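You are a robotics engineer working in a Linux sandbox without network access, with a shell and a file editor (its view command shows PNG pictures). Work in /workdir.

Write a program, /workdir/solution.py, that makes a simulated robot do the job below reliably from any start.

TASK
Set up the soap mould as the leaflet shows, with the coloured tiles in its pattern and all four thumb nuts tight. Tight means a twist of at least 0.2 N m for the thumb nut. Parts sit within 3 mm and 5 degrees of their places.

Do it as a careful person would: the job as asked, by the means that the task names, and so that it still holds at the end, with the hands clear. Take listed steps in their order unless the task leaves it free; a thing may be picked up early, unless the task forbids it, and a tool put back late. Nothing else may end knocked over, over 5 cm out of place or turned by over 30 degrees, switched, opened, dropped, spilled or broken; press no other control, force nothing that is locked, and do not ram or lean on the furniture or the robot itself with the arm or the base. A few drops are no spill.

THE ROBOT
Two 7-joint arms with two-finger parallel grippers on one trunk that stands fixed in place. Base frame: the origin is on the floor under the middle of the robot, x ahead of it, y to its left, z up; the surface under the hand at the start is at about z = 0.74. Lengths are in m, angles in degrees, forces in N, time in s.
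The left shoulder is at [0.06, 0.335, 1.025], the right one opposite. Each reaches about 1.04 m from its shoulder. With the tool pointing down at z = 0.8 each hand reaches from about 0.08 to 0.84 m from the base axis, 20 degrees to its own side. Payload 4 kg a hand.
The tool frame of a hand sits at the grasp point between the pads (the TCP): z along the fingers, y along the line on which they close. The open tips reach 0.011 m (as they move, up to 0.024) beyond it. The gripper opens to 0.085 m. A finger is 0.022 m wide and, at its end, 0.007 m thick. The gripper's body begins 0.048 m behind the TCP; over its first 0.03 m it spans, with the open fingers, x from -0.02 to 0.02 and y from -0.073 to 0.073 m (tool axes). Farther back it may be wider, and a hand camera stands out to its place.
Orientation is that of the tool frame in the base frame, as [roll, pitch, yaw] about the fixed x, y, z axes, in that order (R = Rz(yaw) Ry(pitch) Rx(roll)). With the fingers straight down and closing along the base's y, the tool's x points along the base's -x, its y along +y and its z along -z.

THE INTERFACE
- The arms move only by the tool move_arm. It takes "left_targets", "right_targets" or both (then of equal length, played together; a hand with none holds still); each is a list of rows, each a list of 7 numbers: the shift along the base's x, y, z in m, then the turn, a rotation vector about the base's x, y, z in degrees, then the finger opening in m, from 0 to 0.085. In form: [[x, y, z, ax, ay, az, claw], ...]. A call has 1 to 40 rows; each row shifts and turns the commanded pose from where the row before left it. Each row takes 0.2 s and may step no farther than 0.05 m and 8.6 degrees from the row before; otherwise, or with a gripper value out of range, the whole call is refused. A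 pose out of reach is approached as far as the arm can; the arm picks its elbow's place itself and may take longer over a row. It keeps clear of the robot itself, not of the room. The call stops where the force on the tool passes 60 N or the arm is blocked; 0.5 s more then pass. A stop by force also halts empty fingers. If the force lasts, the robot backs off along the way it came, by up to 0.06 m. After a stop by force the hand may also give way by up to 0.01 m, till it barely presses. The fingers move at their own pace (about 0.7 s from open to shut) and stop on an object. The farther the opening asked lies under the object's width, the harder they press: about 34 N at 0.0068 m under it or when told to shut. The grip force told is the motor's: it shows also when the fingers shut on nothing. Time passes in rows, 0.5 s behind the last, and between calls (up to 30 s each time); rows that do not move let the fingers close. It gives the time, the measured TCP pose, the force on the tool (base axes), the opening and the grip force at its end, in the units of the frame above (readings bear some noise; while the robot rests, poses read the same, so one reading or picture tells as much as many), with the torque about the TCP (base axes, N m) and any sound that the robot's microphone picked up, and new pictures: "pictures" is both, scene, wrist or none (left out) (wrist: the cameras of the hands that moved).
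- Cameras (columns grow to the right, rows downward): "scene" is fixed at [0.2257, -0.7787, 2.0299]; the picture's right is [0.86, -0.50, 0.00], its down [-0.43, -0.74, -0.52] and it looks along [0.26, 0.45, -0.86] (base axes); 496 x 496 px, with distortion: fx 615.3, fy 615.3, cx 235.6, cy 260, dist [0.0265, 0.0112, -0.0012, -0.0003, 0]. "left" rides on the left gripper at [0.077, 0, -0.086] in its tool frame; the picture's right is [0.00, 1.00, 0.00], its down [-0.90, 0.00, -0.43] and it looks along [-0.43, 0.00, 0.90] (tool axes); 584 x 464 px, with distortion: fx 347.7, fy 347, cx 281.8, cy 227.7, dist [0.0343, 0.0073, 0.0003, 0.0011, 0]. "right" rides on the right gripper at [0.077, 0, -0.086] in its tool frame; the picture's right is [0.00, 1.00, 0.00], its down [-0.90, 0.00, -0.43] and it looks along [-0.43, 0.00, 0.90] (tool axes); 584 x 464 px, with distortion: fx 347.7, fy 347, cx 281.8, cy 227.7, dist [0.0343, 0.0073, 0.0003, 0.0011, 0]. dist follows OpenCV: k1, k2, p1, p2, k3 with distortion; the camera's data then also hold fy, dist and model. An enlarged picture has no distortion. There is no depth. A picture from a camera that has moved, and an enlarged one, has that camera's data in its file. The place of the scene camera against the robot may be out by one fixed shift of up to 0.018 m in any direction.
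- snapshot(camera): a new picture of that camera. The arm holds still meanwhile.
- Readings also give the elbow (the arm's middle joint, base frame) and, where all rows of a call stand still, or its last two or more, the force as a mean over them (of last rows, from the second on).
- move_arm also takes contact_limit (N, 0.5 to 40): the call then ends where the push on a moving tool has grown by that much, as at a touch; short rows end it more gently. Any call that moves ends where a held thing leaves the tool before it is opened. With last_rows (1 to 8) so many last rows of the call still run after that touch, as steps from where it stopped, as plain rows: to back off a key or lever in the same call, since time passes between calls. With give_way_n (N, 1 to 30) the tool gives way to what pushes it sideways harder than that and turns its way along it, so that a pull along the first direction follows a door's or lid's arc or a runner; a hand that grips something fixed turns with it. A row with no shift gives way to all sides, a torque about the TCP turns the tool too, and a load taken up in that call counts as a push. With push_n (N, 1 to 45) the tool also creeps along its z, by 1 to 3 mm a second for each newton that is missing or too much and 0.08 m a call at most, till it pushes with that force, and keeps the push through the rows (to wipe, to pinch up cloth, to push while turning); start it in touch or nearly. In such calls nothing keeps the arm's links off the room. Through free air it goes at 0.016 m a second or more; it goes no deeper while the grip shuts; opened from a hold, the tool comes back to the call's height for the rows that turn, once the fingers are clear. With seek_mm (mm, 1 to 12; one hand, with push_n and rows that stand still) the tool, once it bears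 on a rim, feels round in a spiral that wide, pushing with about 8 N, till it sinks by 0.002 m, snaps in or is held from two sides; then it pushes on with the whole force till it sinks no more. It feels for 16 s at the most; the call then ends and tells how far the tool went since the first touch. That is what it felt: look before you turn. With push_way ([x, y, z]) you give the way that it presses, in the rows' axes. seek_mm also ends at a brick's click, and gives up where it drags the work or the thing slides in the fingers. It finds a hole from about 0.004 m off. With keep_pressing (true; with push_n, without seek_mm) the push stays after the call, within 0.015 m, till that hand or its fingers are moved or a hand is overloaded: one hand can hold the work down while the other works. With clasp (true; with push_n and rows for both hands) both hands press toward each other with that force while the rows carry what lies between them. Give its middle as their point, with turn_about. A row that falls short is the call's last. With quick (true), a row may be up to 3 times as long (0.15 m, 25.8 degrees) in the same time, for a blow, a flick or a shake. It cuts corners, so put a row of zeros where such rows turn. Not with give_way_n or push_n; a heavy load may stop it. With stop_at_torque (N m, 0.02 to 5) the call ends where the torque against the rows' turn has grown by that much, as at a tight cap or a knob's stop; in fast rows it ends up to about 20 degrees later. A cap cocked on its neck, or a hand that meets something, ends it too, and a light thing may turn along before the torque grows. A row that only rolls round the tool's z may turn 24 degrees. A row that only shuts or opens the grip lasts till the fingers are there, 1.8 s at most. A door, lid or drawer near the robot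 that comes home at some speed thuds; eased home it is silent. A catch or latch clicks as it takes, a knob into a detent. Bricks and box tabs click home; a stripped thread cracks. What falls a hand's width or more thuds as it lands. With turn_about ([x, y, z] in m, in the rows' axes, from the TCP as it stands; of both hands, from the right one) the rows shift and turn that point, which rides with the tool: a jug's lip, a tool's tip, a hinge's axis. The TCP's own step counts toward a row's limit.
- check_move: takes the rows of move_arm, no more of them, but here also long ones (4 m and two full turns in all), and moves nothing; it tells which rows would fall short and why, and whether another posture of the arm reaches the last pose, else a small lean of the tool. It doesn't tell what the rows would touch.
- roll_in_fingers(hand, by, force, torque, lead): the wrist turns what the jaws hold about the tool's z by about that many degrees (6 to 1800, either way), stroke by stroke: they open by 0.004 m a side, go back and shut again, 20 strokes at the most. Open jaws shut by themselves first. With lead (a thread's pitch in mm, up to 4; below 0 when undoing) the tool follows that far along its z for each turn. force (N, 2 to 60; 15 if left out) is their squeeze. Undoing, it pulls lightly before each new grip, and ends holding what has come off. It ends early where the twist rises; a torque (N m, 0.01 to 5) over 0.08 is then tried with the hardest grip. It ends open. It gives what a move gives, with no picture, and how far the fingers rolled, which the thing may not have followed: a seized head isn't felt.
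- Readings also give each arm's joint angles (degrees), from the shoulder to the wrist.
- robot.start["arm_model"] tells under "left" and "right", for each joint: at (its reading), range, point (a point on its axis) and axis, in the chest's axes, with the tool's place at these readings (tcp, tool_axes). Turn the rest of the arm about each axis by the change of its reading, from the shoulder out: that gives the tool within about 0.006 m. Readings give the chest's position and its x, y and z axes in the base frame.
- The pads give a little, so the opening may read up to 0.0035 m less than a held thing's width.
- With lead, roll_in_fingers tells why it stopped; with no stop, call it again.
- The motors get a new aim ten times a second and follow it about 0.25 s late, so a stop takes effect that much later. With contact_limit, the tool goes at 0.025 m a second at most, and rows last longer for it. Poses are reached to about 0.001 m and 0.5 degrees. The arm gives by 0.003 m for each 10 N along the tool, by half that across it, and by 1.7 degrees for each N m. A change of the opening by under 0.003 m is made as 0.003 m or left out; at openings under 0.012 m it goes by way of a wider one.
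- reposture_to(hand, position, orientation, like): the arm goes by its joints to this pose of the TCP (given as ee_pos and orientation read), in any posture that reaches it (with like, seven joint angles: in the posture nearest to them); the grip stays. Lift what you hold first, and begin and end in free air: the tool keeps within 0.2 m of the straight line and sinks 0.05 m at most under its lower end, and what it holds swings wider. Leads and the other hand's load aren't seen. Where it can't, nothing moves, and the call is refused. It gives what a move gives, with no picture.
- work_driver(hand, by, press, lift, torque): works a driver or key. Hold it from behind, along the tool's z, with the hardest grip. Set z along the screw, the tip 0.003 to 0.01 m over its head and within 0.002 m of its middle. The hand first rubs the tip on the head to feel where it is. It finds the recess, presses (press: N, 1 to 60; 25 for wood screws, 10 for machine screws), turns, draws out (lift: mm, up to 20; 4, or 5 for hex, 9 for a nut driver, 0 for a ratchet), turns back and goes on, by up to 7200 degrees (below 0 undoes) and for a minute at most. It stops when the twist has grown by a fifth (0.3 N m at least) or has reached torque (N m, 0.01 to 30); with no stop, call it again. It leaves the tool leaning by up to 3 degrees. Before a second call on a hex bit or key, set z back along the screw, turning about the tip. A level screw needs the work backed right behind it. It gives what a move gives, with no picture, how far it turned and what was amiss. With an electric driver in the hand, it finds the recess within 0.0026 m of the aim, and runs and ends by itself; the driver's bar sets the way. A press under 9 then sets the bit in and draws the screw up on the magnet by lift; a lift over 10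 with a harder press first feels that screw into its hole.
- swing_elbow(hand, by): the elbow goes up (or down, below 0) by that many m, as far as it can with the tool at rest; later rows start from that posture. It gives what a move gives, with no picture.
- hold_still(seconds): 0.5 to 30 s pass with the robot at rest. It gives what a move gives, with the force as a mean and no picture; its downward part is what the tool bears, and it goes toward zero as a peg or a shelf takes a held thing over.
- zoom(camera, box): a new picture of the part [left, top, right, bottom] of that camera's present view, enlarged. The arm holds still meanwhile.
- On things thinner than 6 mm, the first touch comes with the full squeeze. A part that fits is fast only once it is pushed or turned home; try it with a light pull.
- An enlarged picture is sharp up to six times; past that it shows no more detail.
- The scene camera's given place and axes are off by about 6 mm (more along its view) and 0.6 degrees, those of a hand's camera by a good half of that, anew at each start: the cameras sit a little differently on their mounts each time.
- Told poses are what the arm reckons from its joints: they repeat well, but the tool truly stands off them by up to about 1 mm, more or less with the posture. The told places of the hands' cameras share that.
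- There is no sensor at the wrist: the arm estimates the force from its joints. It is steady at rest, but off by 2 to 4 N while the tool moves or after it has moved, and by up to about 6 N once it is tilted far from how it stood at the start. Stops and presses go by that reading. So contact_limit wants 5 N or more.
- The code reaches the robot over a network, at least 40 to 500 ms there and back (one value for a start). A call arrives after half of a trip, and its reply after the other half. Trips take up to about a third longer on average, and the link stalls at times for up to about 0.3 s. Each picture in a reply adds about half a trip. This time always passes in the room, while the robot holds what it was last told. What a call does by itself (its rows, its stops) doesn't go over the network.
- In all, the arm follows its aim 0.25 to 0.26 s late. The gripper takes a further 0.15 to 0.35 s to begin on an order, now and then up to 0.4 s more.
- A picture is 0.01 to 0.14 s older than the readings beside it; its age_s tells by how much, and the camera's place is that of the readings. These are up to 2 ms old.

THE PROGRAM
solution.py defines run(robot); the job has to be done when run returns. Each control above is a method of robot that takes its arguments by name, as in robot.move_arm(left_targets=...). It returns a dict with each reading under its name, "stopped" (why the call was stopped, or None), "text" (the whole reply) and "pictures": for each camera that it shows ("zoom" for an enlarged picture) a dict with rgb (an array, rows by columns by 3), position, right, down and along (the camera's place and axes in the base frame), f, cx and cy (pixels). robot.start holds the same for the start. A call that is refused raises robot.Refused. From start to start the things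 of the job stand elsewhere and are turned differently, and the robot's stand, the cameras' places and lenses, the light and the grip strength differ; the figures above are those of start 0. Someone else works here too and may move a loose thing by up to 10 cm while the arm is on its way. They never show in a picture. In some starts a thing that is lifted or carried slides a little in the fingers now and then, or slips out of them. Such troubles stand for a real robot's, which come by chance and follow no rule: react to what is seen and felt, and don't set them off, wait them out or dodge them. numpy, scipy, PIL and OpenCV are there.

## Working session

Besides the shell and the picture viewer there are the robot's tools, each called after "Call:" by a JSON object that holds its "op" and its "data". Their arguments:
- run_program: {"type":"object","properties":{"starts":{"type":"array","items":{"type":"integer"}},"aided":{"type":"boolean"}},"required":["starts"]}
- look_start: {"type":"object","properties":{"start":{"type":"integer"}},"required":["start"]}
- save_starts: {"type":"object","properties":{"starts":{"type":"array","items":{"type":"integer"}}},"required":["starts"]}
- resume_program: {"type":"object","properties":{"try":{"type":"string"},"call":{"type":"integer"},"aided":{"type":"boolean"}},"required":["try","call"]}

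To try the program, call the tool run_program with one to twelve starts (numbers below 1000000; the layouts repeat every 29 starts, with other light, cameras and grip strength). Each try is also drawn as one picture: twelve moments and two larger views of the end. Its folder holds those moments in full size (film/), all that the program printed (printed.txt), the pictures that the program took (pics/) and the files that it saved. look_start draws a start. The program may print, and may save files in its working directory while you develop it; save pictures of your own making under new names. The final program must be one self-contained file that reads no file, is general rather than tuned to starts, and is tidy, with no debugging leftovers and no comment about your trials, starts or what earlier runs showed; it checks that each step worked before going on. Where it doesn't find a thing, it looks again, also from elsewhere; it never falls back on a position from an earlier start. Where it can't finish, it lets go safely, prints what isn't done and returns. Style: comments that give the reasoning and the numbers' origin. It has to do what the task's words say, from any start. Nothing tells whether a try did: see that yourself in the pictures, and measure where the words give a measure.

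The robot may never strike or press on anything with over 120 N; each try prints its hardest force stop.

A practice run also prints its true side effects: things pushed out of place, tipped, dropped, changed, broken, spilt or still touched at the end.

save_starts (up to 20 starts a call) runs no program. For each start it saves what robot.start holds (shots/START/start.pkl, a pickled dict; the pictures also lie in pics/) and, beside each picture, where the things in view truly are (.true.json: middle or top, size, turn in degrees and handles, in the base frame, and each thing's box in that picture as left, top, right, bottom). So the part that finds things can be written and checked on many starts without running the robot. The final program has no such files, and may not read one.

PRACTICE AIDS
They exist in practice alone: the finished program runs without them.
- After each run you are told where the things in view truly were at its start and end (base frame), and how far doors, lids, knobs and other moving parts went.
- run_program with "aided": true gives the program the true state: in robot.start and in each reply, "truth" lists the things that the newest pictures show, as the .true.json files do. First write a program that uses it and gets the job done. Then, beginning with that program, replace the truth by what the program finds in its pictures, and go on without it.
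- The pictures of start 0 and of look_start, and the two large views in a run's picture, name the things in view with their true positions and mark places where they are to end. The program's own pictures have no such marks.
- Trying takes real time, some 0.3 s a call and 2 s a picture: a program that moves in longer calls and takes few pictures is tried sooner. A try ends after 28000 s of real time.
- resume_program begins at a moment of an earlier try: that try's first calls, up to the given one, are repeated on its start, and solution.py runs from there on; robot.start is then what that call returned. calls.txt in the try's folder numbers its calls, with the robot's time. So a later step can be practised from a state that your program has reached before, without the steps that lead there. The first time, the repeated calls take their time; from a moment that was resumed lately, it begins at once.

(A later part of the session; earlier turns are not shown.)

```bash
cd /workdir; cat src/00_head.py src/10_view.py src/30_arm.py
```

```text
import contextlib
import copy
import itertools

import cv2
import numpy as np
from scipy import ndimage
from scipy.optimize import least_squares
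from scipy.spatial.transform import Rotation

MM = 0.001
UP = np.array([0.0, 0.0, 1.0])
HANDS = ("left", "right")
CORNERS = np.array(list(itertools.product((-1, 1), repeat=3)))
LATTICE = np.array(list(itertools.product(np.linspace(-1, 1, 5), repeat=3)))


# ------------------------------------------------------------------ frames

def frame(pos=(0, 0, 0), rot=None):
    """A rigid pose as a 4 x 4 matrix."""
    T = np.eye(4)
    T[:3, 3] = pos
    if rot is not None:
        T[:3, :3] = rot
    return T


def turn(axis, degrees):
    """Rotation matrix about a named axis or a unit vector."""
    if isinstance(axis, str):
        axis = np.eye(3)["xyz".index(axis)]
    return cv2.Rodrigues(np.asarray(axis, float) * np.radians(degrees))[0]


def flat(x, y, z, yaw):
    """Pose of a thing that stands upright."""
    return frame((x, y, z), turn("z", yaw))


def nudge(d):
    """Pose from a shift (m) and a rotation vector (rad)."""
    return frame(d[:3], Rotation.from_rotvec(d[3:]).as_matrix())


def gap(A, B):
    """The nudge that leads from A to B, in the axes of A."""
    D = inv(A) @ B
    return np.r_[D[:3, 3], Rotation.from_matrix(D[:3, :3]).as_rotvec()]


def inv(T):
    return frame(-T[:3, :3].T @ T[:3, 3], T[:3, :3].T)


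def put(T, points):
    return np.asarray(points, float) @ T[:3, :3].T + T[:3, 3]


def shifted(T, d):
    return frame(T[:3, 3] + d, T[:3, :3])


def heading(T):
    return np.degrees(np.arctan2(T[1, 0], T[0, 0]))


def wrap(degrees, period=360.0):
    return (degrees + period / 2) % period - period / 2


def unit(v):
    return v / np.maximum(np.linalg.norm(v, axis=-1, keepdims=True), 1e-12)


def norm(v):
    return float(np.linalg.norm(v))


def spread(mm, degrees):
    """Six tolerances of a pose, in m and rad, from mm and degrees."""
    return np.r_[np.broadcast_to(mm, 3) * MM, np.radians(np.broadcast_to(degrees, 3))]


# ---------------------------------------------------------------- pictures

class View:
    """One picture with the pose (x right, y down, z along) and lens of its camera."""

    def __init__(self, picture, pose, fingers=(), table=np.zeros(3)):
        self.pose = pose
        self.fingers = fingers     # boxes of the hand that hide a part of the picture
        self.table = table         # the tone that the table top has in this camera
        self.rgb = np.asarray(picture["rgb"], np.float32)
        self.size = np.array(self.rgb.shape[1::-1])
        self.f = np.array([picture["f"], picture.get("fy", picture["f"])])
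        self.c = np.array([picture["cx"], picture["cy"]])
        self.dist = np.asarray(picture.get("dist", np.zeros(5)), float)
        # Edges are found in log colour, so that shade and sunlight count alike.
        self.log = cv2.GaussianBlur(np.log(self.rgb + 25.0), (0, 0), 0.7)
        red, green, blue = np.moveaxis(np.log(cv2.GaussianBlur(self.rgb, (0, 0), 0.8) + 4), -1, 0)
        self.own_tone = np.dstack([red - green, blue - green, green])

    @property
    def eye(self):
        return self.pose[:3, 3]

    @property
    def tone(self):
        """Log of red to green, of blue to green and of green, counted from the table's."""
        return self.own_tone - np.float32(self.table)

    def covered(self, boxes):
        """The pixels that some boxes, or the fingers, cover."""
        mask = np.zeros(self.rgb.shape[:2], np.uint8)
        for T, half in [*boxes, *self.fingers]:
            # Only the part of a box that lies in front of the camera counts.
            points = put(T, LATTICE * half)
            at = self.pixels(points[put(inv(self.pose), points)[:, 2] > 0.02])
            if len(at):
                cv2.fillConvexPoly(mask, cv2.convexHull(np.rint(at).astype(np.int32)), 1)
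        return mask > 0

    def bend(self, xy):
        k1, k2, p1, p2, k3 = self.dist
        x, y = xy[..., 0], xy[..., 1]
        r2 = np.minimum(x * x + y * y, 4.0)
        k = 1 + r2 * (k1 + r2 * (k2 + r2 * k3))
        return np.stack([x * k + 2 * p1 * x * y + p2 * (r2 + 2 * x * x),
                         y * k + p1 * (r2 + 2 * y * y) + 2 * p2 * x * y], -1)

    def pixels(self, points, pose=None):
        q = put(inv(self.pose if pose is None else pose), points)
        return self.bend(q[..., :2] / np.maximum(q[..., 2:], 1e-3)) * self.f + self.c

    def rays(self, pixels):
        want = (np.asarray(pixels, float) - self.c) / self.f
        xy = want.copy()
        for _ in range(5):
            xy += want - self.bend(xy)
        return unit(np.concatenate([xy, np.ones_like(xy[..., :1])], -1)) @ self.pose[:3, :3].T

    def on_level(self, pixels, z):
        d = self.rays(pixels)
        return self.eye + d * ((z - self.eye[2]) / np.minimum(d[..., 2:], -1e-3))

    def inside(self, pixels, margin=0):
        return ((pixels >= margin) & (pixels <= self.size - 1 - margin)).all(-1)

    def sees(self, points, boxes=(), margin=0):
        """Which points lie in the picture with no box (pose, half size) in front."""
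        points = np.asarray(points, float)
        ok = self.inside(self.pixels(points), margin)
        for T, half in [*boxes, *self.fingers]:
            back = inv(T)
            o = put(back, self.eye)
            d = put(back, points) - o
            d = np.where(np.abs(d) < 1e-9, 1e-9, d)
            a, b = (-half - o) / d, (half - o) / d
            enter, leave = np.minimum(a, b).max(-1), np.maximum(a, b).min(-1)
            ok &= ~((enter < leave) & (enter < 1) & (leave > 0))
        return ok


def sample(image, pixels):
    """Bilinear lookup of an image at an array (..., 2) of pixels; a mask is 0 beyond its rim."""
    flat_ = np.asarray(pixels, np.float32).reshape(-1, 2)
    n, width = len(flat_), 1024
    grid = np.zeros((-(-max(n, 1) // width) * width, 2), np.float32)
    grid[:n] = flat_
    out = cv2.remap(image, grid.reshape(-1, width, 2), None, cv2.INTER_LINEAR,
                    borderMode=cv2.BORDER_REPLICATE if image.ndim == 3 else cv2.BORDER_CONSTANT)
    return out.reshape(-1, *image.shape[2:])[:n].reshape(*np.shape(pixels)[:-1], *image.shape[2:])


# ------------------------------------------------------- edge models and fit

def box(low, high):
    """A box as its pose and half size, from two opposite corners in mm."""
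    low, high = np.array(low) * MM, np.array(high) * MM
    return frame((low + high) / 2), np.abs(high - low) / 2


def moved(T, boxes, grow=0.0):
    return [(T @ B, half + grow) for B, half in boxes]


def lowest(boxes):
    return min(T[2, 3] - np.abs(T[2, :3]) @ half for T, half in boxes)


def clearance(these, those):
    """Least distance between two sets of boxes along their separating axes; below 0 they cut."""
    if not len(these) or not len(those):
        return np.inf
    pairs = np.array(list(itertools.product(range(len(these)), range(len(those))))).T
    (A, a), (B, b) = [[np.array(column)[k] for column in zip(*boxes)]
                      for boxes, k in zip((these, those), pairs)]
    u, v = A[:, :3, :3].transpose(0, 2, 1), B[:, :3, :3].transpose(0, 2, 1)
    axes = np.concatenate([u, v, unit(np.cross(u[:, :, None], v[:, None]).reshape(-1, 9, 3))], 1)
    apart = (np.abs(axes @ (A - B)[:, :3, 3:]) - np.abs(axes @ A[:, :3, :3]) @ a[..., None]
             - np.abs(axes @ B[:, :3, :3]) @ b[..., None])[..., 0]
    return float(np.where(np.abs(axes).sum(2) > 0.5, apart, -np.inf).max(1).min())


class Shape:
    """A thing as points on its edges and as solid boxes. It is drawn in mm and kept in m."""

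    def __init__(self, step, slack=1.5):
        self.step = step            # between the points
        self.slack = slack          # how far (px) an edge may show from its true place
        self.points, self.tangents, self.faces = np.zeros((3, 0, 3))
        self.boxes, self.posts = [], []

    def add(self, points, tangents, faces=(0, 0, 0)):
        """faces: the normal of a wall that has to face the camera for the point to show."""
        self.points = np.r_[self.points, points * MM]
        self.tangents = np.r_[self.tangents, np.broadcast_to(tangents, points.shape)]
        self.faces = np.r_[self.faces, np.broadcast_to(faces, points.shape)]

    def line(self, a, b, face=(0, 0, 0), step=None):
        a, b = np.array(a, float), np.array(b, float)
        n = max(2, round(norm(b - a) / (step or self.step)))
        self.add(a + (b - a) * ((np.arange(n) + 0.5) / n)[:, None], unit(b - a), face)

    def loop(self, corners, z, wall=0):
        """A level outline, anticlockwise; wall=1 for the foot of a wall, -1 for that of a pit."""
        for a, b in zip(corners, np.roll(corners, -1, 0)):
            self.line((*a, z), (*b, z), wall * np.array([b[1] - a[1], a[0] - b[0], 0]))

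    def ring(self, x, y, z, rx, ry=None, n=24, wall=0):
        a = (np.arange(n) + 0.5) * 2 * np.pi / n
        c, s, ry = np.cos(a), np.sin(a), ry or rx
        self.add(np.c_[x + rx * c, y + ry * s, z + 0 * a], unit(np.c_[-rx * s, ry * c, 0 * a]),
                 unit(np.c_[ry * c, rx * s, 0 * a]) * wall)

    def prism(self, corners, low, high, axis=2):
        """All edges of an outline that is drawn out along an axis."""
        for a, b in zip(np.array(corners, float), np.roll(np.array(corners, float), -1, 0)):
            for level in (low, high):
                self.line(np.insert(a, axis, level), np.insert(b, axis, level))
            self.line(np.insert(a, axis, low), np.insert(a, axis, high))

    def solid(self, low, high):
        self.boxes.append(box(low, high))

    def post(self, x, y, z0, z1, radius):
        """An upright cylinder: its outline depends on where it is seen from."""
        self.posts.append(np.array([x, y, z0, z1, radius]) * MM)

    def joined(self, members):
        """This shape together with others, given as (shape, pose in this one's frame)."""
        whole = Shape(self.step)
        whole.posts = self.posts
        for shape, T in [(self, np.eye(4)), *members]:
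            whole.add(put(T, shape.points) / MM, shape.tangents @ T[:3, :3].T, shape.faces @ T[:3, :3].T)
            whole.boxes += moved(T, shape.boxes)
        return whole

    def shown(self, view, T, others=(), margin=3):
        """The edge points (own frame) and their tangents that a view shows."""
        eye = put(inv(T), view.eye)
        keep = ((eye - self.points) * self.faces).sum(1) >= 0
        P, D = [self.points[keep]], [self.tangents[keep]]
        for x, y, z0, z1, radius in self.posts:
            side = unit(np.array([eye[1] - y, x - eye[0], 0.0])) * radius
            z = np.arange(z0 + MM, z1, 2 * MM)
            for s in (side, -side):
                P.append(np.c_[x + s[0] + 0 * z, y + s[1] + 0 * z, z])
                D.append(np.tile(UP, (len(z), 1)))
        P, D = np.concatenate(P), np.concatenate(D)
        # An edge that points at the camera has no direction in the picture.
        ok = np.abs((unit(P - eye) * D).sum(1)) < 0.97
        # The boxes are taken a little small, or they would hide their own edges.
        ok &= view.sees(put(T, P), [*moved(T, self.boxes, -0.15 * MM), *others], margin)
        return P[ok], D[ok]


def rectangle(hx, hy, x=0.0, y=0.0):
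    return np.array([(x - hx, y - hy), (x + hx, y - hy), (x + hx, y + hy), (x - hx, y + hy)])


class Probe:
    """Edge strength across the expected edges of a shape in one view.

    strength[i, k] belongs to point i, (k - half) half-pixels along its normal."""

    def __init__(self, view, shape, T, others, reach):
        self.view, self.half = view, int(2 * reach)
        self.P, D = shape.shown(view, T, others)
        self.at = view.pixels(put(T, self.P))
        along = unit(view.pixels(put(T, self.P + 1e-4 * D)) - self.at)
        self.normal = np.c_[-along[:, 1], along[:, 0]]
        t = np.arange(-self.half - 1, self.half + 2) / 2
        grid = (self.at[:, None, None] + self.normal[:, None, None] * t[:, None, None]
                + along[:, None, None] * np.array([-2.0, -1, 0, 1, 2])[:, None])
        profile = sample(view.log, grid).mean(2)
        self.strength = np.linalg.norm(profile[:, 2:] - profile[:, :-2], axis=-1)
        self.strength *= view.inside(grid[:, 1:-1, 2], 1)

    def offsets(self, T, camera=None):
        """How far (px) the points move across their edges when the part stands at T."""
        return ((self.view.pixels(put(T, self.P), camera) - self.at) * self.normal).sum(1)

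    def slopes(self, T):
        here = self.offsets(T)
        return np.stack([self.offsets(T @ nudge(d)) - here for d in np.eye(6) * 1e-5], 1) / 1e-5

    def peaks(self, expected, window):
        """Place (px) and weight of the best edge within a window of the expected places."""
        s = self.strength
        t = (np.arange(1, s.shape[1] - 1) - self.half) / 2
        low, mid, high = s[:, :-2], s[:, 1:-1], s[:, 2:]
        worth = (np.sqrt(mid) * ((mid >= low) & (mid > high))
                 * np.exp(-0.5 * ((t - expected[:, None]) / window) ** 2))
        i, k = np.arange(len(s)), worth.argmax(1)
        a, b, c = low[i, k], mid[i, k], high[i, k]
        place = t[k] + 0.25 * (a - c) / np.minimum(a - 2 * b + c, -1e-9)
        # Grain gives slopes up to about 0.012 per pixel; clear edges give 0.06 and more.
        return place, np.clip((b - 0.012) / 0.05, 0, 1) * (worth[i, k] > 0)


def search(views, shape, T, doubt, others):
    """The rough pose of a shape within the doubt round T.

    Neighbouring edges look alike, so all are matched at once: random poses are drawn
    ever closer round the best ones, and rated on ever less blurred profiles."""
    span = norm(doubt[:3]) + doubt[3:].max() * np.abs(shape.points).max()
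    rng = np.random.default_rng(0)
    tries, best = rng.uniform(-1, 1, (1500, 6)), np.zeros((1, 6))
    # A short edge lies on its profiles only once the long ones are matched: hence two passes.
    for widths in ((0.16, 0.08), (0.08, 0.04, 0.02)):
        centre, there = best[0], T @ nudge(best[0] * doubt)
        probes = [Probe(v, shape, there, others, min(1.3 * span * v.f[0] / max(norm(T[:3, 3] - v.eye), 0.08) + 3, 70))
                  for v in views]
        probes = [(p, p.slopes(there) * doubt) for p in probes if len(p.P)]
        for width in widths:
            score = np.zeros(len(tries))
            for p, J in probes:
                blur = max(1.0, 0.8 * width * np.sqrt((J ** 2).sum(1).mean()))
                s = ndimage.gaussian_filter1d(np.sqrt(np.minimum(p.strength, 0.15)), blur, axis=1)
                s -= np.median(s, 1, keepdims=True)
                s[:, [0, -1]] = 0
                k = np.clip(np.rint(2 * (tries - centre) @ J.T).astype(int) + p.half, 0, 2 * p.half)
                score += s[np.arange(len(s)), k].sum(1)
            best = tries[np.argsort(-score)[:25]]
            near = np.repeat(best, 20, 0) + rng.normal(0, width * 0.7, (500, 6))
            alone = [np.where(axis, value, best[0]) for axis in np.eye(6)[doubt > 0] for value in np.linspace(-1, 1, 33)]
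            tries = np.r_[best, np.clip(near, -1.2, 1.2), alone]
    return T @ nudge(best[0] * doubt)


def fit(views, shape, T, doubt, others=(), wide=True):
    """Pose of a shape near T whose edges match the views best.

    doubt: how far each of the six pose values (own axes) may be off; 0 holds it fixed.
    wide: search all of that range first. Returns the pose, the share of its shown edge
    points that lie on an edge of the picture, and the count of those points."""
    start, free = T, np.flatnonzero(doubt > 0)
    if wide:
        T = search(views, shape, T, doubt, others)
    for windows in ((3.0, 2.0, 1.5), (1.5, 1.0, 1.0)):
        probes = [p for p in (Probe(v, shape, T, others, 8) for v in views) if len(p.P)]
        if not probes:
            return start, 0.0, 0
        J = np.concatenate([p.slopes(T) for p in probes])[:, free] * doubt[free]
        for window in windows:
            now = [p.offsets(T) for p in probes]
            found = [p.peaks(e, window) for p, e in zip(probes, now)]
            miss = np.concatenate([f[0] - e for f, e in zip(found, now)])
            clear = np.concatenate([f[1] for f in found])
            # Errors of neighbouring points go together: they count as 2 px each.
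            w = clear / (1 + (miss / window) ** 2) ** 2 / 2.0 ** 2
            off = gap(start, T)[free] / doubt[free]
            d = np.zeros(6)
            d[free] = doubt[free] * np.linalg.solve((J.T * w) @ J + np.eye(len(free)),
                                                    (J.T * w) @ miss - off)
            T = T @ nudge(d)
    return T, float(np.mean((np.abs(miss) < shape.slack) & (clear > 0.15))), len(miss)


# -------------------------------------------------------------------- arms

POINT_DOWN = np.diag([-1.0, 1.0, -1.0])   # fingers down, camera on the robot's side
WRIST = 0.3095      # TCP to the wrist joint (arm model)
UPPER_ARM, FOREARM = 0.4208, 0.3143
WIDE_OPEN = 0.085
REACH = 0.722       # shoulder to wrist: 0.735 fully stretched, less a margin for the elbow
LENS = frame((0.077, 0, -0.086), unit(np.array([[0, 1, 0], [-0.9025, 0, -0.4307],
                                                [-0.4307, 0, 0.9025]])).T)


class Trouble(Exception):
    """A step did not work out; the text says how."""


class Gone(Trouble):
    """A part has slipped out of the fingers."""


def leaning(twist, lean=(0.0, 0.0)):
    """Tool axes: turned about the vertical, then the tips swung along lean (x, y; degrees)."""
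    return turn(unit(np.array([lean[1], -lean[0], 0.0])), norm(lean)) @ turn("z", twist) @ POINT_DOWN


def twist_and_lean(T):
    z = T[:3, 2]
    lean = unit(z[:2]) * np.degrees(np.arccos(np.clip(-z[2], -1, 1)))
    return heading(POINT_DOWN @ leaning(0, lean).T @ T[:3, :3] @ POINT_DOWN), lean


def tip_depth(opening):
    """How far the finger tips reach past the TCP: they swing on links of 57 mm."""
    return float(np.sqrt(57.15 ** 2 - (opening / MM / 2 - 5.9) ** 2) - 32.8) * MM


def hand_boxes(opening):
    """The hand in the tool frame: pads, their brackets and links, then body and camera."""
    w, tip = opening / MM / 2, tip_depth(opening) / MM
    fingers = [((-11, w, tip - 37.5), (11, w + 7, tip)),
               ((-10, w + 7, tip - 40), (10, w + 14, tip - 8)),
               ((-20, w, tip - 70), (20, w + 22, tip - 39)),
               ((-14, w + 22, tip - 95), (14, min(w + 50, 73), tip - 48))]
    return [*(box(np.multiply(a, (1, k, 1)), np.multiply(b, (1, k, 1))) for a, b in fingers for k in (1, -1)),
            box((-20, -50, -78), (20, 50, -48)), box((-50, -50, -310), (50, 50, -78)),
            box((45, -25, -200), (110, 25, -72))]


def pad_shape(opening):
    """The edges of the two pads that the hand's own camera shows."""
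    shape = Shape(2)
    root = tip_depth(opening) / MM - 37.3
    for k in (-1, 1):
        inner, rubber, outer = k * (opening / MM / 2 + np.array([0, 1.55, 6.6]))
        for x, y in ((-11.1, inner), (10.8, rubber), (10.8, outer)):
            shape.line((x, y, root + 2), (x, y, root + 30))
        # The tip is rounded: its outline lies 34.45 from the root.
        for x, z in ((10.8, root), (10.5, root + 34.45)):
            shape.line((x, rubber, z), (x, outer - k, z), step=0.5)
        shape.line((-9, inner, root), (9, inner, root))
    return shape


class Arm:
    """One arm: keeps the commanded pose (aim) and turns poses into rows."""

    def __init__(self, link, hand):
        self.link, self.hand = link, hand
        self.side = 1 if hand == "left" else -1
        self.shoulder = np.array(link.last["chest position"]) + (0.06, 0.335 * self.side, 0)
        self.home = frame((0.45, 0.6 * self.side, 1.0), leaning(120 * self.side))    # out of the other's way
        self.aim = self.pose
        self.claw = min(self.opening, WIDE_OPEN)
        self.mount = LENS                   # the camera in the tool frame
        self.table = np.zeros(3)            # the table's tone in this camera
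        self.part = self.way = None         # what the hand holds, and with which grip
        self.held = None                    # the part's pose in the tool frame

    def reading(self, name):
        return np.array(self.link.last[f"{self.hand}_{name}"], float)

    @property
    def pose(self):
        rot = Rotation.from_euler("xyz", self.reading("orientation"), degrees=True)
        return frame(self.reading("ee_pos"), rot.as_matrix())

    @property
    def opening(self):
        return float(self.reading("grip_width"))

    @property
    def load(self):
        """The boxes of what the hand holds, in the tool frame."""
        return [] if self.part is None else moved(self.held, [self.part.kind.hull])

    @property
    def wound_now(self):
        return -self.side * self.reading("joint angles")[6]

    def wrist(self, T):
        """Where T puts the wrist, from the shoulder: distance over the floor, bearing (rad), height."""
        x, y, z = T[:3, 3] - WRIST * T[:3, 2] - self.shoulder
        return np.array([np.hypot(x, y), np.arctan2(y, x), z])

    def with_wrist(self, place, rot):
        """The tool pose with these axes that has its wrist at a place."""
        r, bearing, z = place
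        return frame(self.shoulder + (r * np.cos(bearing), r * np.sin(bearing), z) + WRIST * rot[:, 2], rot)

    def stretch(self, T):
        return norm(self.wrist(T)[::2])

    def posture(self, T):
        """The seven joint angles that give T with the elbow at its highest; the arms mirror each other."""
        r, bearing, z = self.wrist(T)
        d, u, f = np.hypot(r, z), UPPER_ARM, FOREARM
        rise, bend = np.arccos(np.clip([(d * d + u * u - f * f) / (2 * d * u), (d * d - u * u - f * f) / (2 * u * f)], -1, 1))
        bearing, lift, bend = np.degrees([bearing, np.arctan2(r, z) - rise, bend])
        R = (turn("z", bearing) @ turn("y", lift + bend)).T @ T[:3, :3]
        roll, pitch, spin = np.degrees(np.arctan2([R[1, 2], norm(R[:2, 2]), -R[2, 1]], [R[0, 2], R[2, 2], R[2, 0]]))
        return np.array([-self.side * bearing, lift, 0, bend, self.side * roll, pitch, self.side * spin])

    def wound(self, T):
        """How far T winds the last joint, anticlockwise from the middle of its range."""
        return -self.side * self.posture(T)[6]

    def reaches(self, T, margin=1.0):
        """Whether T keeps a margin from the ends of the joints (6th: 117, 7th: 175 degrees).

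        The upper arm must not stand upright, nor the hand in line with the forearm:
        through such poses the arm comes out in a posture that cannot be foreseen."""
        if self.stretch(T) > REACH + 0.008 * (1 - margin):
            return False
        _, lift, _, _, roll, pitch, spin = self.posture(T)
        return (lift > 16 * margin and pitch * np.cos(np.radians(roll)) > 8 * margin
                and pitch < 116 - 6 * margin and abs(spin) < 175 - 30 * margin)

    def path(self, goals, step=0.045):
        """Tool poses, one for each row, through some goals.

        The wrist swings round the shoulder, so that the way stays within reach if its ends are."""
        poses, start, wound = [], self.aim, self.wound_now
        for goal in goals:
            (t0, l0), (t1, l1) = twist_and_lean(start), twist_and_lean(goal)
            w0, w1, spin = self.wrist(start), self.wrist(goal), wrap(t1 - t0)
            if abs(spin) > 12 or norm((goal - start)[:2, 3]) > 0.05:
                # Turn the way round that the last joint allows.
                need = self.wound(goal) - wound
                spin, wound = need + wrap(spin - need), wound + need
            # A lean that is the same within the hand at both ends turns with it: the load stays level.
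            swept = spin * (norm(turn("z", spin)[:2, :2] @ l0 - l1) < 6)
            l1 = turn("z", -swept)[:2, :2] @ l1

            def at(k):
                lean = turn("z", k * swept)[:2, :2] @ (l0 + k * (l1 - l0))
                return self.with_wrist(w0 + k * (w1 - w0), leaning(t0 + k * spin, lean))

            length = 8 * max(map(norm, np.diff([at(k / 8)[:3, 3] for k in range(9)], axis=0)))
            n = int(max(1, np.ceil(length / step), np.ceil((abs(spin) + norm(l1 - l0)) / 8)))
            poses += [at(k / n) for k in range(1, n + 1)]
            start = goal
        return poses

    def swept(self, goals):
        """The boxes of hand and load all along the way through some goals."""
        return [b for T in self.path(goals) or [self.aim] for b in moved(T, [*hand_boxes(0.05), *self.load])]

    def play(self, rows, **options):
        """Run rows; returns why the arm was stopped, or None."""
        for i in range(0, len(rows), 40):
            some = [[float(x) for x in row] for row in rows[i:i + 40]]
            reply = self.link.call("move_arm", **{f"{self.hand}_targets": some}, **options)
            stopped = reply["stopped"] or ("it fell short" if "out of reach" in reply["text"] else None)
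            if stopped:
                self.aim = self.pose
                break
        # The thinnest part is 4 mm thick.
        if self.part is not None and self.claw == 0 and (self.opening < 2 * MM or "left the" in str(stopped)):
            part, self.part = self.part, None
            part.pose, part.state = self.pose @ self.held, "fallen"
            raise Gone(f"the {part} slipped out of the {self.hand} hand")
        return stopped

    def go(self, *goals, claw=None, step=0.045, rest=0, **options):
        """Move through poses; returns why the arm was stopped, or None."""
        self.claw = self.claw if claw is None else claw
        rows = []
        for to in self.path(goals, step):
            spin = Rotation.from_matrix(to[:3, :3] @ self.aim[:3, :3].T).as_rotvec(degrees=True)
            rows.append([*(to[:3, 3] - self.aim[:3, 3]), *spin, self.claw])
            self.aim = to
        return self.play(rows + [[0, 0, 0, 0, 0, 0, self.claw]] * rest, **options)

    def settle(self, T, within=0.4 * MM):
        """Go to T and take off what the measured pose misses.

        The joints stick and slip by about 0.3 mm and 0.2 degrees in every move, so
        each further miss is taken off by a smaller share."""
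        for gain in (1.0, 1.0, 0.6, 0.4):
            miss = T[:3, 3] - self.pose[:3, 3]
            spin = Rotation.from_matrix(T[:3, :3] @ self.pose[:3, :3].T).as_rotvec()
            note("settle", S(np.r_[miss, spin]))  #dev
            # A turn counts by what it does to the end of a board, 0.1 m away.
            if max(norm(miss * (1, 1, 0.3)), 0.1 * norm(spin * (0.4, 0.4, 1))) < within:
                break
            rot = Rotation.from_rotvec(gain * spin).as_matrix()
            self.move(frame(self.aim[:3, 3] + gain * miss, rot @ self.aim[:3, :3]), rest=1)

    def move(self, *poses, **options):
        """Like go, for a way that ought to be free."""
        stopped = self.go(*poses, **options)
        if stopped:
            raise Trouble(f"the {self.hand} arm was stopped: {stopped}")

    def grip(self, opening):
        self.go(claw=opening, rest=1)

    def lift_elbow(self):
        """Left to itself, the elbow wanders to the side with every turn of the hand."""
        if abs(self.reading("joint angles")[2]) > 25:
            self.link.call("swing_elbow", hand=self.hand, by=0.3)
            note("elbow", self.reading("joint angles"), self.posture(self.pose))  #dev

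    def untangle(self):
        """Go home by the joints if the arm is far from the posture that is planned with."""
        if np.abs(self.reading("joint angles") - self.posture(self.pose)).max() > 90:
            self.aim = self.pose
            self.go(self.with_wrist((0.45, self.wrist(self.pose)[1], 0.3), self.pose[:3, :3]))
            angles = Rotation.from_matrix(self.home[:3, :3]).as_euler("xyz", degrees=True)
            self.link.call("reposture_to", hand=self.hand, position=self.home[:3, 3].tolist(),
                           orientation=angles.tolist(), like=self.posture(self.home).tolist())
            self.aim = self.pose

    def view(self, picture):
        fingers = moved(self.pose, hand_boxes(self.opening)[:8], 0.5 * MM)
        return View(picture, self.pose @ self.mount, fingers, self.table)

    def calibrate(self, views):
        """Find how the camera truly sits, from the open fingers in its views, and its colour cast."""
        tools = [view.pose @ inv(self.mount) for view in views]
        own = [copy.copy(view) for view in views]
        for view in own:
            view.pose, view.fingers = self.mount, ()
        pads, T = pad_shape(self.opening), np.eye(4)
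        for doubt in (spread((9, 9, 14), 1.3), spread(2, 1)):
            T = fit(own, pads, T, doubt)[0]
        T, share, _ = fit(own, pads, T, spread(2, 1), wide=False)
        self.mount = inv(T) @ self.mount
        for view, tool in zip(views, tools):
            view.pose = tool @ self.mount
        self.table = table_tone(views)
        for view in views:
            view.table = self.table
        note("calibrate", share, S(gap(LENS, self.mount)), self.table)  #dev

    def look(self):
        return self.view(self.link.call("snapshot", camera=self.hand)["pictures"][self.hand])

    def facing(self, point, rot, distance, row=0.0):
        """Tool pose whose camera sees a point from a distance, row degrees below the middle."""
        camera = rot @ LENS[:3, :3]
        ray = camera @ turn("x", -row) @ UP
        return frame(np.asarray(point) - distance * ray - rot @ LENS[:3, 3], rot)


class Link:
    """The robot's calls, with the newest readings kept."""

    def __init__(self, robot):
        self.robot, self.last = robot, dict(robot.start)

    def call(self, name, **arguments):
        try:
            reply = getattr(self.robot, name)(**arguments)
        except self.robot.Refused as refusal:
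            raise Trouble(f"{name} was refused: {refusal}") from None
        self.last.update(reply)
        return reply
```

```bash
cd /workdir; cat src/60_hands.py; cat src/50_plan.py
```

```text
# ---------------------------------------------------------------- handling

class Hands(Planner):
    """Looking, taking and setting down."""

    def __init__(self, robot):
        link = Link(robot)
        super().__init__([Arm(link, hand) for hand in HANDS])

    def route(self, arm, goal):
        """Poses that lead up, over all parts, round the leaflet and down to a goal."""
        start, end = raised(arm.aim, arm.load), raised(goal, arm.load)
        routes = []
        # Where the direct way is no good, the arm draws in before it swings.
        for radius in (REACH, 0.62, 0.54, 0.46):
            inner = [arm.with_wrist(np.minimum(arm.wrist(T), (radius, np.inf, np.inf)), T[:3, :3]) for T in (start, end)]
            # A hand that swings from one lean to another may dip on the way.
            dip = max(0.0, CRUISE - 0.012 - lowest(arm.swept([start, *inner, end])))
            poses = [start, *(shifted(T, UP * dip) for T in inner), end]
            poses = [T for T, before in zip([*poses, goal], [arm.aim, *poses]) if not np.allclose(T, before)]
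            faults = (sum(not arm.reaches(T, 0.3) for T in arm.path(poses))
                      + 100 * (clearance(arm.swept(poses), self.card) < 6 * MM))
            routes.append((faults, poses))
            if not faults:
                break
        return min(routes, key=lambda route: route[0])[1]

    def travel(self, arm, goal, claw=None, alone=True):
        """Take a hand to a pose in free air; alone: the other arm makes way first."""
        if alone:
            self.park(self.other(arm))
        # In free air the measured pose is the true commanded one; the reckoned one drifts.
        arm.aim = arm.pose
        if claw is not None and raised(arm.aim)[2, 3] > arm.aim[2, 3] + 0.01:
            arm.move(raised(arm.aim))       # the fingers must not spread among the parts
        arm.move(*self.route(arm, goal), claw=claw, rest=2)
        miss = gap(goal, arm.pose)
        if norm(miss[:3]) > 0.01 or norm(miss[3:]) > np.radians(5):
            raise Trouble(f"the {arm.hand} arm did not get to its goal")
        arm.lift_elbow()

    def park(self, arm):
        if norm(arm.pose[:3, 3] - arm.home[:3, 3]) > 0.015:
            self.travel(arm, arm.home, alone=False)

    def look_from(self, arm, pose):
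        self.travel(arm, pose, WIDE_OPEN)
        return arm.look()

    def sweep(self, arm, x=0.6, distance=0.42):
        """Views of an arm's half of the table; the picture's long side lies along x."""
        rot = leaning(90 * arm.side, (0, -12 * arm.side))
        return [self.look_from(arm, arm.facing((x, y * arm.side, TABLE), rot, distance, -13.5))
                for y in (0.46, 0.23, 0.0)]

    def circle(self, point, distance, count=3):
        """Views of a point from several sides."""
        arm, poses = self.viewpoints(point, distance, count)
        return [self.look_from(arm, T) for T in poses]

    def inspect(self, part):
        """Measure how a part lies, with its height and tilt, from close by."""
        views = self.circle(part.middle, 0.26)
        for doubt, flips in ((10, part.kind.flips), (3, part.kind.flips[:1])):
            T, share = self.sharpen(part.kind, views, part.pose, part, flips=flips, doubt=doubt, count=3)
            note("inspect", part, S(gap(part.pose, T)), share, T[2])  #dev
            part.pose = T
        part.state = "known" if share > 0.7 else "moved"

    def find_again(self, part):
        """Look for a part round where it was, then all over the table, then in the mould."""
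        spot = np.r_[part.middle[:2], TABLE]
        looks = [lambda: self.circle(spot, 0.38), lambda: self.sweep(self.arms[0]) + self.sweep(self.arms[1]),
                 lambda: self.circle(self.base.middle, 0.3, 4)]
        for look in looks:
            views = look()
            for fallen in (False, True)[part.state == "fallen":]:
                T = self.find(part.kind, views, part, fallen=fallen)
                if T is not None:
                    part.pose, part.state = T, "seen"
                    return
        raise Trouble(f"the {part} is nowhere to be seen")

    def pick(self, arm, part, grip):
        note("===== pick", part, arm.hand, grip.lean, grip.proper, grip.width)  #dev
        self.travel(arm, raised(part.pose @ grip.take), grip.opening)
        view, doubt = arm.look(), sliding(part.pose, 7, 3 * (part.kind is not NUT))
        # From afar it is easy to mistake which face of a side has the grooves.
        starts = [part.pose @ flip for flip in part.kind.flips if flip[2, 2] > 0 and (part.upright or flip[0, 0] > 0)]
        fits = [fit([view], part.kind.shape, T, doubt, self.screens(part)) for T in starts]
        best = np.argmax([share for _, share, _ in fits])
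        T, share, _ = fits[best]
        note("sight", S(gap(part.pose, T)), [round(f[1], 2) for f in fits])  #dev
        if share < 0.7:
            part.state = "moved"
            raise Trouble(f"the {part} is no longer where it was")
        part.pose = T
        if best:
            raise Trouble(f"the {part} stands the other way round")
        part.state = "moved"        # until it is felt between the fingers
        self.close_on(arm, part, grip, UP)
        arm.move(shifted(arm.aim, UP * 0.02), step=0.01)

    def close_on(self, arm, part, grip, back):
        """Go in on a part, against the direction back, and grip it."""
        tool = part.pose @ grip.take
        arm.aim = arm.pose
        arm.move(shifted(tool, back * 0.035), rest=2)
        arm.go(shifted(tool, arm.aim[:3, 3] - arm.pose[:3, 3]), contact_limit=10)
        if norm(arm.pose[:3, 3] - tool[:3, 3]) > 5 * MM:
            raise Trouble(f"the fingers met something on the way to the {part}")
        if grip.height < 6 * MM:
            # So little stands proud that the tips must scrape the table; they swing down as they close.
            arm.go(shifted(arm.aim, -UP * 0.006), step=0.0015, contact_limit=7)
            arm.aim = arm.pose
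            arm.move(shifted(arm.aim, UP * (tip_depth(grip.width) - tip_depth(grip.opening))), rest=1)
        arm.grip(0.0)
        miss = gap(tool, arm.pose)
        note("grip", arm.opening, S(miss))  #dev
        if abs(arm.opening - grip.width) > 2 * MM:
            arm.grip(grip.opening)
            raise Trouble(f"the {part} is not between the fingers")
        # The pads centre and square the part; only a miss along their faces remains.
        arm.part, arm.way, arm.held = part, grip, inv(grip.tool @ frame(miss[:3] * (1, 0, 1)))

    def let_go(self, arm, play=PLAY, back=UP):
        part, arm.part = arm.part, None
        part.pose = arm.pose @ arm.held
        arm.grip(arm.way.width + 2 * play)
        arm.aim = arm.pose
        arm.move(raised(shifted(arm.aim, back * 0.06)), rest=1)

    def set_down(self, arm, pose):
        """Stand the held part at a free spot. It is let go only when the table bears it."""
        part, tool = arm.part, pose @ inv(arm.held)
        note("set down", part, pose[:3, 3], heading(pose))  #dev
        self.travel(arm, raised(tool, arm.load))
        arm.move(shifted(tool, UP * 0.025))
        arm.go(shifted(tool, -UP * 0.006), step=0.003, contact_limit=8)
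        note("touch", S(gap(tool, arm.pose)))  #dev
        self.let_go(arm)
        T, share, _ = fit([arm.look()], part.kind.shape, pose, sliding(pose, 6, 4), self.screens(part))
        note("stands", S(gap(pose, T)), share)  #dev
        part.pose, part.state = T, "known" if share > 0.7 else "fallen"

    def set_aside(self, arm, ways=()):
        pose, _ = self.spot(arm, arm.part, arm.way, ways)
        if pose is None:
            raise Trouble(f"there is no free spot for the {arm.part}")
        self.set_down(arm, pose)

    def relay(self, part, ways, keep_free=()):
        """Move a part to a spot from which one of the ways (cost, arm, grip) can take it."""
        options = [(grip.cost, arm, grip) for grip in grips(part.kind, part.pose[2, :3]) for arm in self.arms]
        for _ in range(6):
            best = self.best_pick(part, options)
            if best is None:
                break
            _, arm, grip = best
            pose, serves = self.spot(arm, part, grip, ways, keep_free)
            if serves:
                self.pick(arm, part, grip)
                return self.set_down(arm, pose)
            options = [way for way in options if way[2] is not grip or way[1] is not arm]
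        part.state = "moved"        # perhaps it does not lie as was thought
        raise Trouble(f"no hand can bring the {part} to where it is needed")

    def hand_over(self, giver):
        """Pass a part that is held the wrong way up to the other hand, which takes it by its top."""
        part, taker = giver.part, self.other(giver)
        pose, grip = self.meeting(part.kind, giver, giver.way)
        self.travel(giver, pose @ inv(giver.held))
        part.pose = giver.pose @ giver.held
        back = part.pose[:3, 2]
        self.travel(taker, shifted(part.pose @ grip.tool, back * 0.07), grip.opening, alone=False)
        giver.move(rest=1)
        T, share, _ = fit([taker.look()], part.kind.shape, part.pose, spread(4, 3),
                          moved(giver.pose, hand_boxes(giver.opening), MM))
        note("offered", S(gap(part.pose, T)), share)  #dev
        if share > 0.7:
            part.pose = T
        try:
            self.close_on(taker, part, grip, back)
        except Trouble:
            taker.move(shifted(taker.pose, back * 0.08))
            raise
        self.let_go(giver, 4 * MM, -giver.pose[:3, 2])
        self.park(giver)
        return taker


# ---------------------------------------------------------------- planning

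CRUISE = TABLE + 0.095      # hand and load travel above this: studs reach 0.065, and a load may sag
PLAY = 7 * MM               # between each open finger and the part that it goes for
LEANS = (0, 12, -12, 24, -24, 36, -36, 48, -48, 60, -60)    # a leaning tool reaches farther
MEETING = np.array([0.46, 0.0, 0.98])       # free air in front of the robot, where the hands meet


class Grip:
    """A way to hold a part. up (to the hand) and across (the closing line) are in its frame.

    lean: about the closing line; roll: about the part's length, so that the pads tip
    the part as they close. tool is the hand's pose once they have, take the one before."""

    def __init__(self, kind, up, across, offset, lean, roll=0):
        self.height = height = np.abs(up) @ kind.size
        depth = min(22 * MM, max(height - 2.5 * MM, 0.8 * height))
        round_ = kind is NUT and abs(across[2]) < 0.5
        self.width = kind.width if round_ else np.abs(across) @ kind.size
        # From the top, across the thickness or the boss: the hold in which a part is fitted.
        self.proper = up[2] > 0.5 and (round_ or abs(across[1]) > 0.5)
        if self.proper:
            self.width, depth = kind.width, kind.depth
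        rot = turn(across, lean) @ np.c_[np.cross(up, across), across, -up]
        tips = kind.hull[0][:3, 3] + (offset, 0, 0) + up * (height / 2 - depth)
        pivot = frame(tips + up * depth / 2)
        # A leaning pad reaches down with a corner, so its middle stays higher and goes on farther.
        slant = np.radians(lean)
        tips += (up * 10 * abs(np.sin(slant)) + np.cross(up, across) * 8 * np.sin(2 * slant)) * MM
        self.tool = frame(tips - rot[:, 2] * tip_depth(self.width), rot)
        self.take = pivot @ frame(rot=turn("x", roll)) @ inv(pivot) @ self.tool
        self.opening = self.width + 2 * PLAY + depth * abs(np.sin(np.radians(roll)))
        self.load = moved(inv(self.tool), [kind.hull])
        self.up, self.lean, self.roll = up, abs(lean), abs(roll)
        self.cost = self.lean + 400 * abs(offset) + 30 * (up[2] > 0.5 and not self.proper) + 4 * self.roll


def grips(kind, up=UP):
    """All ways to take a part of which the side nearest to up (own frame) lies on top."""
    k = np.abs(up).argmax()
    up = np.eye(3)[k] * np.sign(up[k])
    lines = [s * e for e in np.eye(3) for s in (1, -1) if e @ up == 0 and e @ kind.size < 0.06]
    if kind is NUT and k == 2:
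        lines = [turn("z", angle)[0] for angle in range(0, 360, 30)]
    ways = list(itertools.product(lines, kind.offsets, LEANS))
    if kind.size[0] > 0.1 and k == 1:
        # A board that lies close along something else may still be free at an end.
        ways += itertools.product(lines, (kind.size[0] / 2 - 0.012) * np.array([1, -1]), LEANS)
    if kind.size[0] > 0.1 and k == 2:
        ways += itertools.product(lines, kind.offsets, (0, 24, -24), (15, -15, 30, -30))
    return sorted((Grip(kind, up, *way) for way in ways), key=lambda grip: grip.cost)


def raised(tool, load=()):
    """A tool pose lifted as far as it takes to clear all parts."""
    return shifted(tool, UP * max(0.0, CRUISE - lowest(moved(tool, [*hand_boxes(0.03), *load]))))


class Planner(Scene):
    """Chooses arms, grips and places; it moves nothing."""

    def __init__(self, arms):
        super().__init__()
        self.arms = arms

    def other(self, arm):
        return self.arms[arm is self.arms[0]]

    def room(self, tool, opening, *but):
        """Clearance of a hand from the table and from all things but the named ones."""
        hand = moved(tool, hand_boxes(opening))
        return min(clearance(hand, self.obstacles(tool[:3, 3], *but)), lowest(hand) - TABLE + 3 * MM)

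    def effort(self, arm, tool, opening, load, *but):
        """How awkward a pose is for a hand that comes to it from above; infinite if it cannot."""
        over = raised(tool, load)
        if not (arm.reaches(tool) and arm.reaches(over)):
            return np.inf
        room = self.room(tool, opening, *but)
        if room < 1.5 * MM or clearance(moved(over, hand_boxes(opening)), self.card) < 10 * MM:
            return np.inf
        return abs(arm.wound(tool)) / 30 - min(room, 8 * MM) / MM + 10 * arm.stretch(tool)

    def taking(self, arm, part, grip, pose=None):
        tool = (part.pose if pose is None else pose) @ grip.take
        return self.effort(arm, tool, grip.opening, grip.load, part)

    def fitting(self, arm, part, grip, slot):
        """The effort to fit a part with a grip, and the seat for it."""
        # A nut is turned in the hold in which it is set on, so the tool has to stand upright.
        if not grip.proper or grip.roll or grip.lean > (0 if slot.kind is NUT else 36):
            return np.inf, None
        return min(((self.effort(arm, self.base.pose @ seat @ grip.tool, grip.width + 10 * MM, grip.load, part), seat)
                    for seat in slot.seats), key=lambda way: way[0])

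    def fitting_grips(self, part, slot):
        """The ways (cost, arm, grip) in which a part can be set into a slot."""
        ways = [(grip.cost + self.fitting(arm, part, grip, slot)[0], arm, grip)
                for grip in grips(part.kind) for arm in self.arms]
        return sorted((way for way in ways if way[0] < np.inf), key=lambda way: way[0])

    def best_pick(self, part, ways, pose=None):
        """The best of some ways (cost, arm, grip) once the taking is counted in, or None."""
        best = (np.inf,)
        for cost, arm, grip in ways:
            # No taking has an effort below -8.
            if cost - 8 < best[0]:
                best = min(best, (cost + self.taking(arm, part, grip, pose), arm, grip), key=lambda way: way[0])
        return best if best[0] < np.inf else None

    def meeting(self, kind, giver, grip):
        """Where a part that is held the wrong way up passes to the other hand: (pose, grip) or None."""
        taker = self.other(giver)
        hold = moved(grip.tool, hand_boxes(grip.width + 8 * MM))
        for second in grips(kind):
            if not second.proper or second.lean or second.roll or clearance(
                    hold, moved(second.tool, hand_boxes(second.opening))) < 1.5 * MM:
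                continue
            # The hands come from their own sides, both leaning alike.
            a, b = grip.tool[:3, 2], second.tool[:3, 2]
            sideways = unit(b - a) * giver.side
            for down in [unit(a + b)] if a @ b > -0.9 else [turn(a, k) @ grip.tool[:3, 0] for k in range(0, 360, 45)]:
                pose = frame(MEETING, np.array([np.cross(down, sideways), sideways, -down])) @ inv(kind.hull[0])
                if all(arm.reaches(pose @ g.tool) and abs(arm.wound(pose @ g.tool)) < 110
                       for arm, g in ((giver, grip), (taker, second))):
                    return pose, second
        return None

    def passing_grips(self, part):
        """The ways (cost, arm, grip) to take a part that is not upright and hand it over."""
        return [(grip.cost, arm, grip) for grip in grips(part.kind, part.pose[2, :3]) for arm in self.arms
                if grip.lean <= 24 and not grip.roll and self.meeting(part.kind, arm, grip)]

    def spot(self, arm, part, grip, ways, keep_free=()):
        """A free place where a hand can set a part down, so that one of the ways takes it again.

        With no ways, or none that works, any free place is given. The part keeps its top side."""
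        level = turn("x", np.degrees(np.arctan2(*grip.up[1:]))) if grip.up[0] == 0 else turn("y", -90 * grip.up[0])
        centre, half = part.kind.hull
        taken = [*keep_free, *(b for p in self.things(part) for b in moved(p.pose, [p.kind.hull]))]
        spots = CELLS[::2, ::2].reshape(-1, 3)
        free = np.min([self.inland(spots), *(np.hypot(*np.maximum(np.abs(put(inv(T), spots)) - size, 0)[:, :2].T)
                                             for T, size in taken)], 0)
        spots = spots[free > 0.04]
        # Best are places in front of the robot, near the hand's own side, with room round them.
        spots = spots[np.argsort(np.hypot(*(spots[:, :2] - (0.48, 0.12 * arm.side)).T)
                                 - 2 * np.minimum(free[free > 0.04], 0.07))]
        fallback = None
        for point, yaw in itertools.product(spots[:300], range(0, 360, 30)):
            pose = frame(point + UP * (np.abs(grip.up) @ half), turn("z", yaw) @ level) @ inv(centre)
            hull = moved(pose, [part.kind.hull])
            if (arm.stretch(pose @ grip.tool) < REACH
                    and self.inland(put(hull[0][0], CORNERS * half)).min() > 0.03
                    and clearance(hull, taken) > 0.015
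                    and self.effort(arm, pose @ grip.tool, grip.opening, grip.load, part) < np.inf):
                if not ways or self.best_pick(part, ways, pose):
                    return pose, True
                fallback = pose if fallback is None else fallback
        return fallback, False

    def shortfall(self, base):
        """By how much an upright hand that turns a nut lacks reach or room, at the worst stud."""
        lacks = []
        for x, y in STUDS:
            tools = [frame(put(base, np.array([x, y, 105]) * MM), leaning(twist)) for twist in range(0, 360, 45)]
            lacks.append(min(arm.stretch(tools[0]) for arm in self.arms) - (REACH - 0.012))
            if max(lacks) < 0:
                low = [b for tool in tools for b in moved(shifted(tool, -0.02 * UP), hand_boxes(0.04)[-1:])]
                lacks.append(0.02 - clearance(low, self.card))
        return max(lacks)

    def stud_holds(self, shift):
        """A stud and a tool pose for each hand, by which they can slide the base together; or None."""
        holds = [[], []]
        for k, (x, y), twist in itertools.product((0, 1), STUDS, range(0, 360, 45)):
            # The studs stand 10 mm proud of the sides.
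            tool = frame(put(self.base.pose, np.array([x, y, STUD_TOP - 8.5]) * MM) + UP * tip_depth(STUD), leaning(twist))
            cost = sum(self.effort(self.arms[k], shifted(tool, d), STUD + 2 * PLAY, (), *self.things()) for d in (0, shift))
            if cost < np.inf:
                holds[k].append((cost, tool))
        for (_, left), (_, right) in sorted(itertools.product(*holds), key=lambda pair: pair[0][0] + pair[1][0]):
            if left[1, 3] > right[1, 3] + 0.06 and clearance(*(moved(T, hand_boxes(0.03)) for T in (left, right))) > 0.025:
                return left, right
        return None

    def best_slide(self):
        """How to slide the base within reach: (shift, tool poses, swept boxes, parts in the way) or None."""
        base, best = self.base.pose, (np.inf, None)
        fixed = [*self.card, *self.rack.solids[:1]]
        least = min(5 * MM, clearance(moved(base, [BASE.hull]), fixed) - MM)
        loose = [p for p in self.parts if p.seat is None]
        shifts = [np.array([x, y, 0]) / 100 for x in range(-22, 3, 2) for y in range(-20, 21, 2)]
        for shift in sorted(shifts, key=norm):
            if norm(shift) > best[0]:
                break
            if self.shortfall(shifted(base, shift)) > 0:
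                continue
            swept = [b for k in np.linspace(0.1, 1, 10) for b in moved(shifted(base, k * shift), [BASE.hull])]
            if clearance(swept, fixed) < least or self.inland(put(swept[-1][0], CORNERS * BASE.hull[1])).min() < 0.015:
                continue
            in_way = [p for p in loose if clearance(swept, moved(p.pose, [p.kind.hull])) < 5 * MM]
            # Clearing a part away is as much bother as 0.1 m more of sliding.
            cost = norm(shift) + 0.1 * len(in_way)
            if cost < best[0] and (tools := self.stud_holds(shift)):
                best = cost, (shift, tools, swept, in_way)
        return best[1]

    def lookouts(self, arm, point, distance):
        """Poses from which an arm's camera sees a point from a distance."""
        outward = unit((point - arm.shoulder)[:2])
        poses = [raised(arm.facing(point, leaning(twist, outward * lean), distance, -5))
                 for lean in (0, -15, 15, -30, 30, 45) for twist in range(0, 360, 30)]
        return [T for T in poses if arm.reaches(T) and self.room(T, WIDE_OPEN) > 0.015]

    def viewpoints(self, point, distance, count):
        """An arm, and poses from which its camera sees a point from well apart."""
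        arm = self.arms[int(point[1] < 0)]
        poses = self.lookouts(arm, point, distance)
        chosen = sorted(poses, key=lambda T: norm((T @ LENS)[:2, 3] - point[:2]))[:1]
        while 0 < len(chosen) < count:
            # Apart counts up to 0.6 of the distance: beyond that a steeper view is better.
            chosen.append(max(poses, key=lambda T: 0.2 * (T @ LENS)[2, 3] + min(
                0.6 * distance, *(norm((T @ LENS - C @ LENS)[:3, 3]) for C in chosen))))
        return arm, sorted(chosen, key=lambda T: abs(arm.wound(T) - np.copysign(180, arm.wound_now)))
```

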